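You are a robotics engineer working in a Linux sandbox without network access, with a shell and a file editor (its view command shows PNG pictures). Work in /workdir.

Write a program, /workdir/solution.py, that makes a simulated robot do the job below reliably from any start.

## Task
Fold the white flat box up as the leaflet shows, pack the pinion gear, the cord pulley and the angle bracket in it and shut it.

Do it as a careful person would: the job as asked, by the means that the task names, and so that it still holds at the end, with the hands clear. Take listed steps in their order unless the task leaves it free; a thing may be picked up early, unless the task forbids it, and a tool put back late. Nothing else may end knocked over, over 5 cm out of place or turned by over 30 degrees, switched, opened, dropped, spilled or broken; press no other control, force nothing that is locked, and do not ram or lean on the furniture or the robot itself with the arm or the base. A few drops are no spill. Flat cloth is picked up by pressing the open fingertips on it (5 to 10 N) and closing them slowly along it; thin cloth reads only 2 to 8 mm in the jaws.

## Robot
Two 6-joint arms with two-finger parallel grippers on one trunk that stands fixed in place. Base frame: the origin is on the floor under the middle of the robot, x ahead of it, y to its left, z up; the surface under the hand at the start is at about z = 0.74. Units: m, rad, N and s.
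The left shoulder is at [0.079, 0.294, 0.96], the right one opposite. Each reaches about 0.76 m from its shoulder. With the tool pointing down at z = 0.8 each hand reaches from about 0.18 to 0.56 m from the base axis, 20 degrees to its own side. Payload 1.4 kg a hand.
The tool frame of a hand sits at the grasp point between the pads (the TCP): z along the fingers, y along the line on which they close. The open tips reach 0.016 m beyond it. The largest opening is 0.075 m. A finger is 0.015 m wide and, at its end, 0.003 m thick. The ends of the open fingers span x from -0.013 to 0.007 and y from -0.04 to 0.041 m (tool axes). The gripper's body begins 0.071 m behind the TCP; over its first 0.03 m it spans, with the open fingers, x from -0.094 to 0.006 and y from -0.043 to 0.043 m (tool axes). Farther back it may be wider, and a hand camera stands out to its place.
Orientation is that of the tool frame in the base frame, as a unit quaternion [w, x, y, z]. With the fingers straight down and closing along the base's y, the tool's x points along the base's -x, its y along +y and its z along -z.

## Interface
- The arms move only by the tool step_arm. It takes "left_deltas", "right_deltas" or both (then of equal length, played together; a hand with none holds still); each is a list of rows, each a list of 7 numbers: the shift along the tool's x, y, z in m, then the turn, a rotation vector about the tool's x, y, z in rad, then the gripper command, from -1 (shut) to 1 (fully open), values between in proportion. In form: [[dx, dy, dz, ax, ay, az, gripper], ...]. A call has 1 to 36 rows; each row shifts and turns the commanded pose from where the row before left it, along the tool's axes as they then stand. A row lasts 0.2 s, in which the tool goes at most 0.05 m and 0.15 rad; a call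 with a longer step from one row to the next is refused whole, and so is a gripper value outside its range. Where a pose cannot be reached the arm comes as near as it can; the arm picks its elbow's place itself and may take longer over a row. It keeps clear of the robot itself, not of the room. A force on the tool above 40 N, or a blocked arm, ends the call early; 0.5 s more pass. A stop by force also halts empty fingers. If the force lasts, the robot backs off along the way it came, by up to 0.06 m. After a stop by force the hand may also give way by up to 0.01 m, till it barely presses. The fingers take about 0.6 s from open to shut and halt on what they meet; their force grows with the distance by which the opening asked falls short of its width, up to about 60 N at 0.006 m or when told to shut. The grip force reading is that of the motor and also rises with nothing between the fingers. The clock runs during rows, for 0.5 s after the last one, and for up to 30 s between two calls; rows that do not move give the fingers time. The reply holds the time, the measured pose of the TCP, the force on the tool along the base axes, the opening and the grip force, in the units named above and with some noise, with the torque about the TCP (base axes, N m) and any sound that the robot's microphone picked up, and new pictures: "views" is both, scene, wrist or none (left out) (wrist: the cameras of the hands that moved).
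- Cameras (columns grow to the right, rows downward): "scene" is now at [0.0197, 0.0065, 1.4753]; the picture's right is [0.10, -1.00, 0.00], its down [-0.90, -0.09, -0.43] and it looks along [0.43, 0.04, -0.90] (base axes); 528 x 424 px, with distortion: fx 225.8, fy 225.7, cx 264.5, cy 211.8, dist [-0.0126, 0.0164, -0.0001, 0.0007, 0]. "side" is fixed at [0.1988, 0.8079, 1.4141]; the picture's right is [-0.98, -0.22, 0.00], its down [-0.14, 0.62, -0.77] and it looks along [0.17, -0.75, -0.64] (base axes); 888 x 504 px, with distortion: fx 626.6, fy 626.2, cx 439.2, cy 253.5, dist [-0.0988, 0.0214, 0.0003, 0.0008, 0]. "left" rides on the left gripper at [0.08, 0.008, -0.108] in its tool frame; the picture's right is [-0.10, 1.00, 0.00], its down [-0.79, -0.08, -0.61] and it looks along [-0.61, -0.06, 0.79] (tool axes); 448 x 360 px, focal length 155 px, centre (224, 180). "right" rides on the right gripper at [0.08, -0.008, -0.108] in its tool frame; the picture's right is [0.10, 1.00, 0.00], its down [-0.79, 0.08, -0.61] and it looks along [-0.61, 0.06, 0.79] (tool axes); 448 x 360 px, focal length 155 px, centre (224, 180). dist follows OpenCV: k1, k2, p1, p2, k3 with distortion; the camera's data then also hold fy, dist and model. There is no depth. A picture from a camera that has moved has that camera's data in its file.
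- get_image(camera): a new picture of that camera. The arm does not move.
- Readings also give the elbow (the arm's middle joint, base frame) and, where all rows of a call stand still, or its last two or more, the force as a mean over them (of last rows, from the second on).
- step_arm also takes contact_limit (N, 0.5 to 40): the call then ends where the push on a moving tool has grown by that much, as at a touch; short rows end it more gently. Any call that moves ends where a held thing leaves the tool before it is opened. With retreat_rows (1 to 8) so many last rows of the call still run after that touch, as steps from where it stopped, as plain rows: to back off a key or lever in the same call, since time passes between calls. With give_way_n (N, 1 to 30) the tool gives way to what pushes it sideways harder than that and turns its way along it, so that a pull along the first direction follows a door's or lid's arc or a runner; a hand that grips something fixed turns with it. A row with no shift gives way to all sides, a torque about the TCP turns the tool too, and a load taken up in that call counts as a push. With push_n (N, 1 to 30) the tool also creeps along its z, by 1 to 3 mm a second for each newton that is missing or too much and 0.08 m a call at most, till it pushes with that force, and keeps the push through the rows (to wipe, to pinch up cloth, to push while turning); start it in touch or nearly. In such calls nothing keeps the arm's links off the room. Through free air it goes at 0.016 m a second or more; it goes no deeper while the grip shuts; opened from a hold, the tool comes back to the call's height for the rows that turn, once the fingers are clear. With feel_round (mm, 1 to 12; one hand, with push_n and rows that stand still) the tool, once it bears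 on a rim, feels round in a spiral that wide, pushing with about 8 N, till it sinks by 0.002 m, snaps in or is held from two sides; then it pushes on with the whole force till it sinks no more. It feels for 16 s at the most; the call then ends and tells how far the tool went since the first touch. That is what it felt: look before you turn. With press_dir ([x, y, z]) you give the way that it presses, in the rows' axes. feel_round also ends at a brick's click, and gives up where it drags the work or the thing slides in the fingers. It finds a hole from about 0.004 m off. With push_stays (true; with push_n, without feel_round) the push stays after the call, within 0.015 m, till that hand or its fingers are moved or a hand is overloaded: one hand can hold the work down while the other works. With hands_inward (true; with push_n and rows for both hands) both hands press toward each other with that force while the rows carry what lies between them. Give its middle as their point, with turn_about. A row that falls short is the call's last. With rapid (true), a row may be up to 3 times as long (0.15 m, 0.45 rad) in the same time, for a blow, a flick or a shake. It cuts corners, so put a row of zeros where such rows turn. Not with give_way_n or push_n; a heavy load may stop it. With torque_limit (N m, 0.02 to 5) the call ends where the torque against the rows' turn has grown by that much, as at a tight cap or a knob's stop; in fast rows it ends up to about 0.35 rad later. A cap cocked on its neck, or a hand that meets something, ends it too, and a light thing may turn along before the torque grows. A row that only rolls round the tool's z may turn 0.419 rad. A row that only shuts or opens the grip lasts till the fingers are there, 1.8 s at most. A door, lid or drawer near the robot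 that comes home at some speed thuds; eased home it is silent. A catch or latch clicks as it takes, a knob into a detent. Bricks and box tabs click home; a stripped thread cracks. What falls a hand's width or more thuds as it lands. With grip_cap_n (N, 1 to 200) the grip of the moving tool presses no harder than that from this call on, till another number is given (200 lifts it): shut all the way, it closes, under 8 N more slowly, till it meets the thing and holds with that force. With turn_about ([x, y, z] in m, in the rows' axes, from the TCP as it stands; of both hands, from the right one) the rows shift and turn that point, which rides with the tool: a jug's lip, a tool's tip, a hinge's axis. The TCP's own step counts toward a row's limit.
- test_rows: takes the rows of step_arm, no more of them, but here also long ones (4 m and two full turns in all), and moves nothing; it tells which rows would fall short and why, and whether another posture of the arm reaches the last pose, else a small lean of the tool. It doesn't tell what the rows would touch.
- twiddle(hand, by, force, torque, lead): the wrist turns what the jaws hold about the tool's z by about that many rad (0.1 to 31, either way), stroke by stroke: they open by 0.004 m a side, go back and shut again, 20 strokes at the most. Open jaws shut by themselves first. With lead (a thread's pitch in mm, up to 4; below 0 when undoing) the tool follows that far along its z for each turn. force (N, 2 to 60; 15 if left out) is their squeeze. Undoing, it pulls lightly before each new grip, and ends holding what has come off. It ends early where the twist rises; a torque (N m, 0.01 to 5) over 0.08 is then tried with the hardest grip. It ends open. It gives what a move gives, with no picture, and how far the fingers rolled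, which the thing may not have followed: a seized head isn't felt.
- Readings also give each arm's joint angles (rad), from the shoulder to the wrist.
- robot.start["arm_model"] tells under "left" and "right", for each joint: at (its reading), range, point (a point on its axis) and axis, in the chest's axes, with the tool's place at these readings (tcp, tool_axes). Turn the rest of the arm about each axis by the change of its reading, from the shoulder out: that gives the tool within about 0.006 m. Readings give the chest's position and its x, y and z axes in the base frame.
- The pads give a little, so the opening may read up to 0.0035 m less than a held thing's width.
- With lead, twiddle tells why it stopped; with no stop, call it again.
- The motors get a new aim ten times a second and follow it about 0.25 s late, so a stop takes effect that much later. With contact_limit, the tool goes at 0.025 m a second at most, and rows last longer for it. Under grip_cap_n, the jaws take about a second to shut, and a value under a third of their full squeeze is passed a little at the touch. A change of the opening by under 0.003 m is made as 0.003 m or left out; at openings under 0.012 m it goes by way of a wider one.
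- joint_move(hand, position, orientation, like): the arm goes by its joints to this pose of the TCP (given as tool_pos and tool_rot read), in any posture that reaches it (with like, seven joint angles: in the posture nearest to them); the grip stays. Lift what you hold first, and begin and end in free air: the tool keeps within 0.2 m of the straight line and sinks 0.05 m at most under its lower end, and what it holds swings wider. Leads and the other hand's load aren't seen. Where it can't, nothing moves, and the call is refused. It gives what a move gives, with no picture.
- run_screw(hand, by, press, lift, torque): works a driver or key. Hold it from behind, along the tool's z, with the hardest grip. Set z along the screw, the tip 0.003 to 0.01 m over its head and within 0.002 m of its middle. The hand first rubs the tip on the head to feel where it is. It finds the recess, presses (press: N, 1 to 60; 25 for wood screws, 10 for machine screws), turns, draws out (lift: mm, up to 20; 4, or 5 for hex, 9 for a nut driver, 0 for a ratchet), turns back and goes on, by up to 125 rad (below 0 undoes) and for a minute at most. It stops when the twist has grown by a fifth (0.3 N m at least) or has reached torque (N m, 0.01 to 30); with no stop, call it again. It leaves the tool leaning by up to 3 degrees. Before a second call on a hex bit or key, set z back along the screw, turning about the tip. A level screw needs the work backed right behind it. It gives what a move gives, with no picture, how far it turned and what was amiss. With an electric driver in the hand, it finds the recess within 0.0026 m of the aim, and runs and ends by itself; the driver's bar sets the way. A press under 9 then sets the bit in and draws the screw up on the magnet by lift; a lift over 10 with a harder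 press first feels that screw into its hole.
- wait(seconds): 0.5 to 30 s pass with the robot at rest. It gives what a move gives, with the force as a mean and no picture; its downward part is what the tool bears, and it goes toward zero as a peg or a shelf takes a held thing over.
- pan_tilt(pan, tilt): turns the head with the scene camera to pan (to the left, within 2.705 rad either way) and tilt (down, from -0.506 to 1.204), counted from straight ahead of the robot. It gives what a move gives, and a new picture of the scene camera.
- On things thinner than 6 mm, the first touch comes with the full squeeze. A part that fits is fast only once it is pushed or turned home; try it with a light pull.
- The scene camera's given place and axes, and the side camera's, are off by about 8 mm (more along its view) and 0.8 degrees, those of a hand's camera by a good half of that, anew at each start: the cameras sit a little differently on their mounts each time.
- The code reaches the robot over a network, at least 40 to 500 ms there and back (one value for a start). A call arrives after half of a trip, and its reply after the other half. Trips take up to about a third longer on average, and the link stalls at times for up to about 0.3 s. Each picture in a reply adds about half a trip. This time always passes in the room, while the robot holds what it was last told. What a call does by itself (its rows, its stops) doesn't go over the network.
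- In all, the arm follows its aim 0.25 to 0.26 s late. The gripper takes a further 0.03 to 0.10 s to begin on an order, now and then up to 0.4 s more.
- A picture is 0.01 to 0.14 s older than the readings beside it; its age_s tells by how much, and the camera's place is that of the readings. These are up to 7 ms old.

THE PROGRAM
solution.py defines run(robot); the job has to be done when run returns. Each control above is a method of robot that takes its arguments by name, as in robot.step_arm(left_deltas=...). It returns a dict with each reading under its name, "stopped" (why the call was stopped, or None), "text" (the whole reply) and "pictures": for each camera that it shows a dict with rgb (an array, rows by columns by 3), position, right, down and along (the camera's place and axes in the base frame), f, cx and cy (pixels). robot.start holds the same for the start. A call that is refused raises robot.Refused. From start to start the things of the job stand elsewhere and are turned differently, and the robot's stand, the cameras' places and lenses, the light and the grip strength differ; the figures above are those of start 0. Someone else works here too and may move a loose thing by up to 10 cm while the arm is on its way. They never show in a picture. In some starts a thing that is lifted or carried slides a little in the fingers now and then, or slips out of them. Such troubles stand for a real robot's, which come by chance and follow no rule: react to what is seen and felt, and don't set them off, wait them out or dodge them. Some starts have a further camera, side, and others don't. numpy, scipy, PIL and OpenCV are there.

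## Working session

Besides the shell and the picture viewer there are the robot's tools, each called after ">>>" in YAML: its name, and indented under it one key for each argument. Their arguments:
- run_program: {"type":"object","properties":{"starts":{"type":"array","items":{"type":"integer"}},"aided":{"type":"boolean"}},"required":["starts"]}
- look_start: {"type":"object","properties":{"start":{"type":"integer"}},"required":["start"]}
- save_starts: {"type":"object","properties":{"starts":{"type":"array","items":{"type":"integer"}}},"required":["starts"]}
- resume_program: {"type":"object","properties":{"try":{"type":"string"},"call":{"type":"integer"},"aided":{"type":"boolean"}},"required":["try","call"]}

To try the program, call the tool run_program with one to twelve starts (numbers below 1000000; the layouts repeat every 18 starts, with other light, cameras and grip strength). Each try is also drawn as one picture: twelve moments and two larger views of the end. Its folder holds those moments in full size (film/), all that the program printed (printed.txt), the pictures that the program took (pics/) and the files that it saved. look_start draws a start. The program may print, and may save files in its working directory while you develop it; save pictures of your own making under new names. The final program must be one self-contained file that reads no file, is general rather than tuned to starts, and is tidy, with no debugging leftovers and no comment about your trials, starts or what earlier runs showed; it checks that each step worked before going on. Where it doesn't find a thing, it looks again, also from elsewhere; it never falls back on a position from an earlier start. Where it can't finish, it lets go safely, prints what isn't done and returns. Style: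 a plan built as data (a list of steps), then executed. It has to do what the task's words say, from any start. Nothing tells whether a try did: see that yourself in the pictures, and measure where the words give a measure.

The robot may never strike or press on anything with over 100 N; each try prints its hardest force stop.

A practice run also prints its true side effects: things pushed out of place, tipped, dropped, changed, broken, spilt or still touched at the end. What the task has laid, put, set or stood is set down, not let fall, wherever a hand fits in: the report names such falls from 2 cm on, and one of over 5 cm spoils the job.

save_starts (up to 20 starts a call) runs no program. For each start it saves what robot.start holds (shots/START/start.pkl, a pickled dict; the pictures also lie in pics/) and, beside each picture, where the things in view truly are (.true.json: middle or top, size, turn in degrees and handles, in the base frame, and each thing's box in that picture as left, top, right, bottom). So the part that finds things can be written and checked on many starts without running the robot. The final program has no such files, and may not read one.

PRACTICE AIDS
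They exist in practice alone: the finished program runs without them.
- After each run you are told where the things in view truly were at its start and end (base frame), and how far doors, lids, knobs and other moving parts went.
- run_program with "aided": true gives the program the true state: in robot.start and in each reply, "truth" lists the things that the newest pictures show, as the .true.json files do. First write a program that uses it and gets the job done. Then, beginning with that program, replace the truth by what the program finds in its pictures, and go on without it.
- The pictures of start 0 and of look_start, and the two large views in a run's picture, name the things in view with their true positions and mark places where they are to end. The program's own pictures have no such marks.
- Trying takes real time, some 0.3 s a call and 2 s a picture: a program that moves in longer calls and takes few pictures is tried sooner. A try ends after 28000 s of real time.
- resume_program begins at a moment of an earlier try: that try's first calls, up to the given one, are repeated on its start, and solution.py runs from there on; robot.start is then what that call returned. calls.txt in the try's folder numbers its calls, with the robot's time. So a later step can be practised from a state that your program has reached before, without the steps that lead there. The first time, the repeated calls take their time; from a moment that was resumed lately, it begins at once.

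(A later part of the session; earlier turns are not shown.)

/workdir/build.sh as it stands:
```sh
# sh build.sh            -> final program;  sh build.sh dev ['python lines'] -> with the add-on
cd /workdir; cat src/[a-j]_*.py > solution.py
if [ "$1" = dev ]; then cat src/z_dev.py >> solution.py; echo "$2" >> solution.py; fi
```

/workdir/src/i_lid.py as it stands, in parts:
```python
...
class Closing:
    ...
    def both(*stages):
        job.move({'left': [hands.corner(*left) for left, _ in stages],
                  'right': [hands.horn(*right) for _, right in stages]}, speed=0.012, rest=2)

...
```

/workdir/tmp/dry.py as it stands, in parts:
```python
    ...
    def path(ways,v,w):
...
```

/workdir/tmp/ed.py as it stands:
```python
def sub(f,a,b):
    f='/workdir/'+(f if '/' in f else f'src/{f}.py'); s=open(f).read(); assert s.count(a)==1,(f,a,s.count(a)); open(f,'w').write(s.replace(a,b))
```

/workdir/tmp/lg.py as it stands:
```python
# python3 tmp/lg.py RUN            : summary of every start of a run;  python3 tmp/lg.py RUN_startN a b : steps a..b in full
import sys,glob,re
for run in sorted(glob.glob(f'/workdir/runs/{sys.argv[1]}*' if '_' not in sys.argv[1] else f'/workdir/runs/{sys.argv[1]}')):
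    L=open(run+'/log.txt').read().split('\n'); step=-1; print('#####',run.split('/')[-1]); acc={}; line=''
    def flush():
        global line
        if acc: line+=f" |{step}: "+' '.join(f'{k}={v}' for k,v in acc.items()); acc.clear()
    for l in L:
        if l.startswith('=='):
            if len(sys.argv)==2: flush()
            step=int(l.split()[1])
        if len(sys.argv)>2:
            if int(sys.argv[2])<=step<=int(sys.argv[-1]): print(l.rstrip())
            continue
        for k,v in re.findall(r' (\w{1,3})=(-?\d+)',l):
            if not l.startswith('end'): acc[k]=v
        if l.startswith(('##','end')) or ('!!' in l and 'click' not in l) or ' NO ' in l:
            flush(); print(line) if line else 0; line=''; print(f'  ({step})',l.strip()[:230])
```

>>> resume_program:
  try: "071_start17"
  call: 305
  aided: true

```text
start 17: the program ran to its end; ended at 700 s after 31 calls; force stops 0; side effects: none; picture: runs/072_start17/film.png
truly, at the start (base frame, m): white flat box middle [0.382, -0.129, 0.741], turned -85.0 degrees; pinion gear middle [0.359, 0.118, 0.751], turned 151.0 degrees; white flat box inside top [0.384, -0.129, 0.743], turned -85.0 degrees; cord pulley middle [0.586, -0.293, 0.75], turned -74.0 degrees; angle bracket middle [0.459, -0.314, 0.751], turned -173.0 degrees; white flat box left front ear middle [0.291, -0.032, 0.741], turned to 0.0 degrees (shut 90.0, open 0.0); white flat box left side middle [0.372, -0.024, 0.741], turned to 0.0 degrees (shut 90.0, open 0.0); white flat box right front ear middle [0.311, -0.241, 0.741], turned to 0.0 degrees (shut 90.0, open 0.0); white flat box right side middle [0.392, -0.234, 0.741], turned to 0.0 degrees (shut 90.0, open 0.0); white flat box wall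 top middle [0.28, -0.139, 0.741], turned to -0.0 degrees (shut 90.0, open 0.0); white flat box front wall middle [0.301, -0.137, 0.741], turned to -0.0 degrees (shut 90.0, open 0.0); white flat box inner wall middle [0.258, -0.141, 0.741], turned to -0.0 degrees (shut 90.0, open 0.0); white flat box left back ear middle [0.452, -0.017, 0.741], turned to 0.0 degrees (shut 90.0, open 0.0); white flat box right back ear middle [0.472, -0.226, 0.741], turned to 0.0 degrees (shut 90.0, open 0.0); white flat box back wall middle [0.463, -0.121, 0.741], turned to -0.0 degrees (shut 90.0, open 0.0); white flat box left lid wing middle [0.532, -0.019, 0.741], turned to 0.0 degrees (shut 90.0, open 0.0)
truly, at the end (base frame, m): white flat box middle [0.372, -0.028, 0.741], turned 0.0 degrees; pinion gear middle [0.318, -0.015, 0.754], turned 164.0 degrees; white flat box inside top [0.372, -0.026, 0.743], turned 0.0 degrees; cord pulley middle [0.362, -0.048, 0.753], turned -81.0 degrees; angle bracket middle [0.395, -0.011, 0.754], turned -179.0 degrees; white flat box wall top middle [0.372, -0.088, 0.779], turned to 87.1 degrees (shut 90.0, open 0.0); white flat box left front ear middle [0.308, -0.088, 0.76], turned to 89.4 degrees (shut 90.0, open 0.0); white flat box front wall middle [0.372, -0.091, 0.76], turned to 89.2 degrees (shut 90.0, open 0.0); white flat box inner wall middle [0.372, -0.084, 0.761], turned to 91.8 degrees (shut 90.0, open 0.0); white flat box lid flap middle [0.372, -0.079, 0.763], turned to 84.4 degrees (shut 90.0, open 0.0); white flat box right front ear middle [0.436, -0.087, 0.76], turned to 89.4 degrees (shut 90.0, open 0.0); white flat box left side middle [0.285, -0.029, 0.76], turned to 89.7 degrees (shut 90.0, open 0.0); white flat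 box left lid wing middle [0.29, -0.023, 0.764], turned to 91.3 degrees (shut 90.0, open 0.0); white flat box left back ear middle [0.306, 0.031, 0.76], turned to 89.1 degrees (shut 90.0, open 0.0); white flat box lid middle [0.372, -0.02, 0.778], turned to 94.5 degrees (shut 90.0, open 0.0); white flat box back wall middle [0.371, 0.036, 0.76], turned to 85.9 degrees (shut 90.0, open 0.0)
truly, parts that move: white flat box left front ear turns from 90 (shut) to 0 (open) degrees: 0 at the start, 0 to 90.2 on the way, 89.4 at the end; white flat box left side turns from 90 (shut) to 0 (open) degrees: 0 at the start, 0 to 91 on the way, 89.7 at the end; white flat box right front ear turns from 90 (shut) to 0 (open) degrees: 0 at the start, 0 to 93.2 on the way, 89.4 at the end; white flat box right side turns from 90 (shut) to 0 (open) degrees: 0 at the start, 0 to 91.5 on the way, 88.8 at the end; white flat box wall top turns from 90 (shut) to 0 (open) degrees: -0 at the start, -0 to 99.4 on the way, 87.1 at the end; white flat box front wall turns from 90 (shut) to 0 (open) degrees: -0 at the start, -0 to 90.7 on the way, 89.2 at the end; white flat box inner wall turns from 90 (shut) to 0 (open) degrees: -0 at the start, -0.2 to 109.7 on the way, 91.8 at the end; white flat box left back ear turns from 90 (shut) to 0 (open) degrees: 0 at the start, 0 to 98 on the way, 89.1 at the end
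[335] The box is folded, packed and shut.
```

```bash
cd /workdir; python3 tmp/lg.py 072_start17 21 22 | cut -c1-260
```

```text
##### 072_start17
== 21 fold the lid's flap in (call 305, 634 s)
306 clasp l[-275 289 190]w24.0 r[0 -61 16]F[0 0 -1]w8.8 box[393 -97]-29 gear[353 -58 754] pulley[376 -107 753] bracket[421 -93 754] rfe=90 rs=89 wt=89 fw=89 iw=92 rbe=84 bw=44 lfe=90 rlw=92 ls=89 lbe=87 llw=91
307   see s ok 51/55 d[3 -2 0] e[0 -5 -1]
308 fold_flap l[-1 180 116]w43.5
309 pinch_flap l[1 181 117]w2.0 lf=6
310 fold_flap l[1 173 102]w2.1 l=2 lf=107
311 fold_flap l[-14 163 150]F[-5 -1 4]w30.1 lf=55
== 22 shut the lid (call 311, 650 s)
312 clasp l[-70 306 190]w30.1 r[-1 -60 16]F[0 0 -2]w8.8 box[372 -15]1 gear[319 -1 754] pulley[363 -33 753] bracket[395 3 754] bw=40 lf=52
313   see s ok 56/72 d[4 2 1] e[2 -3 0]
314 lower_lid l[-1 106 52]F[0 -1 -1]w43.0 bw=52 l=-0
315 swing l[-1 57 61]F[0 -9 -4]w43.1 r[-6 -55 17]F[0 6 -1]w8.8 box[373 -10]2 gear[319 3 754] pulley[363 -28 753] bracket[395 8 754] rbe=95 bw=91 l=20 lbe=95
316 lower_lid r[-10 -63 28]F[0 4 2]w20.5 box[372 -13]1 gear[318 0 754] pulley[362 -31 753] bracket[394 4 754] wt=87 rbe=98 lbe=98
317 swing l[-2 28 53]F[0 -2 -3]w57.0 r[-11 -67 25]F[0 0 0]w20.4 box[372 -15]1 gear[318 -2 754] pulley[363 -33 753] bracket[394 2 754] rbe=96 l=67 lbe=96
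318 lower_lid r[1 -83 61]w23.3 rbe=92 lbe=92
319   see r ok 89/100 d[-2 -3 -2] e[1 -6 -2] rbe~85/3(92)
320 poise_lid l[-1 30 56]F[0 -1 -3]w57.0 box[372 -17]1 gear[318 -4 754] pulley[363 -35 753] bracket[394 0 754] rbe=90 l=62 lbe=90
321   see r ok 79/100 d[1 -1 1] e[1 -4 -1]
323 tuck_flap l[-1 30 58]F[0 -5 -4]w56.8 r[-1 -38 50]F[0 4 0]w25.5 l=58 lf=118
325 tuck_flap l[-1 22 49]F[0 -6 -11]w59.7 r[0 -45 21]F[0 3 3]w25.2 box[372 -21]1 gear[318 -8 754] pulley[363 -39 753] bracket[395 -4 754] l=75 lf=113
327 tuck_flap l[0 21 47]F[0 -5 -22]w60.0 r[-1 -46 19]F[-1 1 4]w25.2 l=79
329 tuck_flap l[0 16 38]F[0 -1 -17]w57.2 r[-1 -85 65]w25.5 box[372 -27]0 gear[318 -14 754] pulley[362 -48 753] bracket[395 -11 754] bw=88 l=95 lf=85
330 shut_lid l[0 15 39]F[0 -2 -21]w57.2
332 shut_lid l[1 31 90]w57.0 bw=86
334   see r ok 122/134 d[1 -10 0] e[3 -3 -1] l~98/3(94)
## The box is folded, packed and shut.
end 700 s box[372 -28]0 gear[318 -15 754] pulley[362 -48 753] bracket[395 -11 754] rfe=89 rs=89 wt=87 fw=89 iw=92 rbe=89 bw=86 lfe=89 rlw=92 ls=90 l=94 lbe=89 llw=91 lf=84
```

View /workdir/runs/072_start17/film.png

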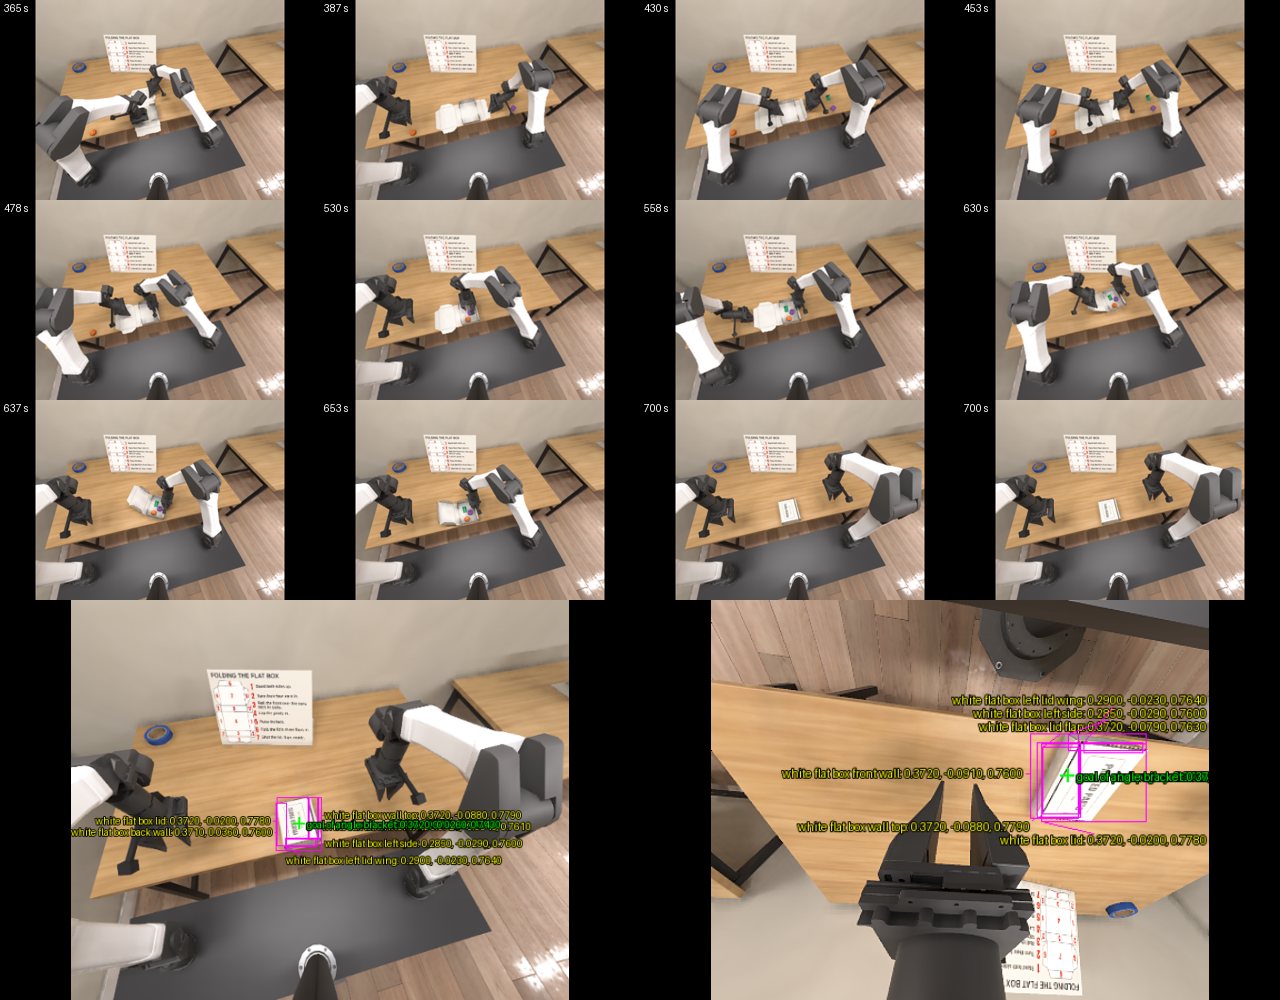

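```bash
cd /workdir
python3 tmp/lg.py 071_start17 11 20 | cut -c1-230
```

```text
##### 071_start17
== 11 crease the front wall's top (call 167, 370 s)
168 take_side r[85 13 64]w32.0 box[356 5]-89 gear[310 365 751] pulley[320 -353 750] bracket[417 -354 751] rfe=88 rs=85 rbe=84 lfe=88 ls=87 lbe=87
169   see r ok 91/92 d[1 -1 1] e[0 -5 -1]
170 take_side r[87 15 22]F[-1 1 -5]w32.0
171 take_side r[88 14 21]w2.1 box[354 3]-88 rs=92
172 carry r[16 99 22]w2.1 box[370 -27]1 t1
173 carry r[84 14 65]w25.1 rs=85
174   see r ok 66/93 d[0 0 1] e[0 -3 0]
175 get_under_front r[-52 -156 13]w41.1
176 take_side l[-89 28 63]w32.1
177   see l ok 71/78 d[1 -3 0] e[1 -6 -1]
178 take_side l[-88 26 22]w32.1
179 take_side l[-89 26 20]w2.0 box[368 -28]1 ls=91
180 get_under_front l[-89 30 33]w2.0 r[-51 -156 4]w41.1 box[367 -26]1 t4 ls=89
181 get_under_front r[-49 -124 5]w41.1
182 get_under_front l[-85 28 81]w25.0 box[367 -25]1 t4 ls=87
183 hold l[4 -73 76]w0.0
184 hold l[-4 -65 -1]F[0 0 -23]w0.0 box[366 -21]1 wt=10 iw=8
      dz l 4.0
185   see r ok 60/80 d[-3 1 0] e[1 -5 -1]
186 crease_top r[-45 -131 2]w21.7
187 sweep l[0 -74 4]F[1 -1 -23]w0.0 r[-46 -121 21]F[0 5 2]w12.0 wt=31 iw=14
188 sweep l[1 -75 5]F[1 -1 -23]w0.0 r[-45 -102 33]F[1 6 0]w11.9 wt=78 iw=11
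189 sweep l[0 -74 4]F[1 -1 -23]w0.0 r[-45 -91 33]F[0 6 -4]w11.7 wt=97
191 crease_top l[2 -73 5]F[0 -1 -24]w0.0 r[-45 -130 65]w27.7 wt=57 iw=1
192 crease_top l[7 -39 55]w0.0
193   see r ok 102/119 d[1 0 0] e[2 -5 -1] wt~54/2(57)
== 12 crease the front wall's foot (call 193, 425 s)
194 hold l[-9 32 73]w0.0
195   see l ok 104/109 d[0 2 0] e[2 -3 -1]
196 hold l[-10 37 6]F[0 -2 -23]w0.0
      dz l -3.0
197 crease_foot r[-47 -134 63]w30.7
198   see r ok 97/112 d[0 -1 0] e[2 -4 -2]
199 crease_foot r[-48 -111 19]w2.1
200 crease_foot r[-49 -78 50]F[0 2 2]w2.1 wt=60 fw=52
201 crease_foot r[-47 -96 79]w28.1 wt=57 fw=24
202   see r ok 107/122 d[0 -4 0] e[1 -7 -1] fw~23/3(24) wt~59/4(57) rs~90/2(84)
== 13 roll the front over the ears (call 202, 441 s)
203 stand_front r[-7 -134 35]w64.1
204   see r ok 64/85 d[0 0 0] e[1 -7 -2] rs~90/2(84)
205 sweep l[-12 39 5]F[0 -3 -22]w0.0 r[-9 -77 29]F[1 4 2]w64.6 fw=60
206 sweep l[-12 39 5]F[0 -4 -22]w0.0 r[-9 -61 32]F[1 5 -1]w64.3 rfe=93 fw=90
208 roll_front r[-5 -62 27]F[1 3 1]w38.6 rfe=90 fw=88
210 roll_front l[-11 39 5]F[0 -1 -23]w0.0 r[-5 -64 22]F[0 2 -5]w35.7 rs=87 wt=82 fw=87 iw=5
212 roll_front l[-11 39 5]F[0 -1 -23]w0.0 r[-5 -66 20]F[-1 0 -11]w33.1 rs=90 wt=98 iw=12 ls=90
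214 roll_front l[-11 39 5]F[0 -1 -23]w0.0 r[-4 -64 22]F[0 -1 -11]w30.2 iw=25 lfe=90
216 roll_front l[-11 39 5]F[0 -1 -23]w0.0 r[-4 -62 20]F[0 0 -9]w25.3 iw=41
   !! 217 ['stopped in row 4 (right hand): the held thing left the tool; the commanded pose is now the measured one']
221 roll_front r[-4 -62 9]F[0 -1 -14]w21.7 iw=59
223 roll_front r[-3 -60 11]w8.8 rs=88 wt=70 fw=90 iw=110 ls=88
225 roll_front l[-10 128 50]w0.0 wt=72 iw=108
   !! 226 ['heard: click, click']
227 pry r[-4 -63 38]F[0 -3 -16]w11.7 box[367 -24]1 wt=79 iw=101
229 pry r[-2 -62 34]F[0 -3 -12]w16.3
231 pry r[-2 -63 37]F[0 -2 -12]w20.5
233 pry r[-4 -94 84]w72.4 box[366 -21]0
234   see r ok 126/136 d[-1 1 0] e[1 -6 -1]
== 14 press the tabs into their slots (call 234, 484 s)
235 seat_tabs r[-2 -58 78]w0.0
236   see r ok 93/99 d[0 2 0] e[1 -4 0]
237 seat_tabs r[0 -59 91]w0.0 wt=89 iw=90
238   see r ok 96/100 d[1 -1 0] e[2 -4 0]
== 15 pack the pinion gear (call 239, 497 s)
240 pick l[-57 388 50]w61.2
      part gear [319 365 0] m0.93 [310 365 165]
242 pick l[-54 390 2]F[-1 0 -5]w61.2
244 carry_over l[-53 12 52]w39.3 gear[315 -10 801]
245   see l ok 165/171 d[0 1 0] e[1 -4 -1]
246 set_down l[-54 16 4]F[0 0 -6]w39.3 gear[313 -7 754]
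247 set_down l[-52 14 62]w51.3
      part gear [319 -9 0] m0.89 [313 -7 164]
== 16 pack the cord pulley (call 248, 512 s)
250 pick r[-50 -337 49]w58.7
      part pulley [316 -360 0] m0.96 [320 -353 -75]
252 pick r[-51 -339 2]w58.7
254 carry_over r[-12 -9 51]w36.6 pulley[360 -29 800]
255   see r ok 122/141 d[3 0 1] e[4 -4 1]
256 set_down r[-11 -13 4]F[0 0 -4]w36.6 pulley[361 -32 753]
257 set_down r[-9 -12 62]w48.6
      part pulley [365 -37 0] m0.96 [361 -32 -75]
== 17 pack the angle bracket (call 258, 530 s)
259 pick r[47 -336 52]w48.6
      part bracket [414 -362 -180] m0.94 [417 -354 -179]
261 pick r[46 -340 1]w48.6
263 carry_over r[27 25 51]w27.5 bracket[391 5 802]
264   see r ok 120/131 d[-2 0 -1] e[2 -4 0]
265 set_down r[29 17 3]F[0 0 -4]w27.5 pulley[357 -39 753] bracket[389 -3 754]
266 set_down r[30 16 60]w39.5 box[366 -18]1 gear[313 -5 754] pulley[357 -37 753] bracket[389 -1 754]
      part bracket [393 -6 -180] m0.97 [389 -1 -179]
== 18 raise the back (call 267, 546 s)
268 clasp r[-2 -60 77]w29.5
269   see r ok 134/143 d[1 0 0] e[2 -6 -1]
270 clasp r[-4 -61 16]w29.5
271 clasp r[-4 -60 16]F[0 0 -3]w8.8 iw=92
272 clasp l[-74 321 193]w51.3 r[-3 -58 16]F[1 -1 1]w8.8 box[367 -22]2 gear[314 -10 754] pulley[358 -40 753] bracket[390 -5 754]
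273   see s ok 71/71 d[-2 3 1] e[1 -5 -1]
275 raise_back l[1 268 10]w0.0 r[-2 -66 17]F[1 -1 2]w8.8 box[369 -26]1 t9 gear[315 -15 766] pulley[359 -46 760] bracket[391 -11 767]
277 raise_back l[-2 224 10]w0.0
279 raise_back l[-2 215 47]F[0 -2 1]w0.0 r[-1 -65 16]F[0 0 -5]w8.8 box[370 -28]1 gear[317 -15 754] pulley[361 -46 753] bracket[393 -11 754] l=10
281 raise_back l[2 26 155]F[0 -2 -2]w0.0 l=14 lf=2
284 raise_back l[-65 317 188]w0.0 r[0 -66 16]F[0 1 -1]w8.8 bw=46
285   see s ok 67/68 d[1 -4 -1] e[0 -3 -1] bw~46/2(46)
== 19 fold the lid's right wing in (call 285, 573 s)
286 clasp l[105 369 188]w0.0 r[-2 -55 16]F[0 -1 0]w8.8 box[358 -78]26 t1 gear[305 -89 755] pulley[358 -99 754] bracket[372 -53 755] l=0
287   see s ok 65/69 d[-1 9 0] e[1 -3 -1]
288 take_flap l[122 167 132]w36.1
289   see l ok 34/47 d[-3 -2 -1] e[-2 -4 -3]
290 take_flap l[100 142 93]w36.1
291 take_flap l[99 142 92]w2.1 box[359 -80]26 t1 gear[305 -91 755] bracket[372 -55 755] rlw=15
292 fold_wing l[66 140 96]w2.1 gear[306 -88 755] rlw=155 lf=-9
294 fold_wing l[74 145 157]w24.1 gear[305 -90 755] rlw=92 lf=-1
295   see l ok 29/40 d[3 1 1] e[0 -2 -2] rlw~91/4(92)
== 20 fold the lid's left wing in (call 295, 601 s)
296 clasp l[-102 406 188]w24.1 r[-3 -57 16]F[0 0 0]w8.8 box[468 -79]11 gear[414 -76 755] pulley[462 -99 753] bracket[487 -58 755]
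297   see s ok 61/62 d[-1 6 1] e[1 -5 0]
298 take_flap l[-120 170 130]w36.1
299   see l ok 73/75 d[2 -1 0] e[2 -7 0]
300 take_flap l[-102 144 90]w36.1
301 take_flap l[-101 143 90]w2.1 llw=15
302 fold_wing l[-63 142 91]w2.1 llw=153 lf=-13
304 fold_wing l[-80 157 151]F[0 1 5]w24.0 pulley[464 -99 753] bracket[489 -58 754] llw=91 lf=-1
305   see l ok 78/79 d[2 -2 0] e[4 -7 0] llw~89/4(91)
```

```bash
cd /workdir; python3 - <<'EOF'
import sys; sys.path.insert(0,'tmp')
from ed import sub
sub('g_parts',"{'pinion gear': (-52, 14), 'cord pulley': (-10, -10), 'angle bracket': (39, 18)}","{'pinion gear': (-52, 0), 'cord pulley': (-14, 32), 'angle bracket': (30, -6)}")
sub('g_parts',"for v in range(-14, 23, 4)]","for v in range(-14, 35, 4)]")
sub('i_lid',"(2.8, 4.6, -55, 3.5),\n                                        (4.3, 5.3, -46, 5.3))))","(2.8, 4.6, -55, 3.3),\n                                        (3.8, 5.3, -47, 4.5))))")
sub('i_lid',"both(((158, 4.3, 7), (-47, 42, 23, 5.3, 0.5)), ((166, 4, 10), (-44, 27, 30, 4.8, 1)))","both(((158, 4, 7), (-47, 42, 23, 4.8, 0.5)), ((166, 3.7, 10), (-44, 28, 30, 4.5, 0.5)))")
sub('i_lid',"both(((171, 3.5, 19), (-45, 27, 30, 3.5)))","both(((171, 3, 18), (-45, 28, 30, 3.5)))")
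sub('i_lid',"both(((174, 2.5, 19),","both(((174, 2, 18),")
EOF
(python3 tmp/dry.py all 23 0 > tmp/d0.txt 2>&1 &  python3 tmp/dry.py all 23 1 > tmp/d1.txt 2>&1; wait); grep -v "face" tmp/d0.txt tmp/d1.txt | cut -c1-200; grep -h "face" tmp/d0.txt | tail -8; sh build.sh dev 'TRIES=3'
```

```text
tmp/d0.txt:0 ok 607
tmp/d0.txt:2 ok 616
tmp/d0.txt:4 ok 603
tmp/d0.txt:6 ok 608
tmp/d0.txt:8 ok 590
tmp/d0.txt:10 ok 611
tmp/d0.txt:12 ok 603
tmp/d0.txt:14 ok 604
tmp/d0.txt:16 ok 602
tmp/d1.txt:1 ok 603
tmp/d1.txt:3 ok 603
tmp/d1.txt:5 ok 603
tmp/d1.txt:7 ok 603
tmp/d1.txt:9 ok 589
tmp/d1.txt:11 ok 605
tmp/d1.txt:13 ok 591
tmp/d1.txt:15 ok 601
tmp/d1.txt:   tight hands/platform/table/commanded/leaflet [527. 154.  37. 527.  -4.] pick:1420
tmp/d1.txt:   tight hands/platform/table/commanded/leaflet [526.  38.  54. 526.  10.] carry_over:1433
tmp/d1.txt:17 ok 603
   cord pulley: right face 0 pitch 0 w37 -> 0.356 0.008 face 0
   angle bracket: right face 0 pitch 0 w28 -> 0.400 -0.030 face 0
   pinion gear: left face 0 pitch 0 w39 -> 0.320 0.360 face 0
   cord pulley: right face 15 pitch 0 w37 -> 0.320 -0.360 face 0
   angle bracket: right face 66 pitch 0 w28 -> 0.420 -0.360 face 0
   pinion gear: left face 0 pitch 0 w39 -> 0.318 -0.024 face 0
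   cord pulley: right face 0 pitch 0 w37 -> 0.356 0.008 face 0
   angle bracket: right face 0 pitch 0 w28 -> 0.400 -0.030 face 0
```

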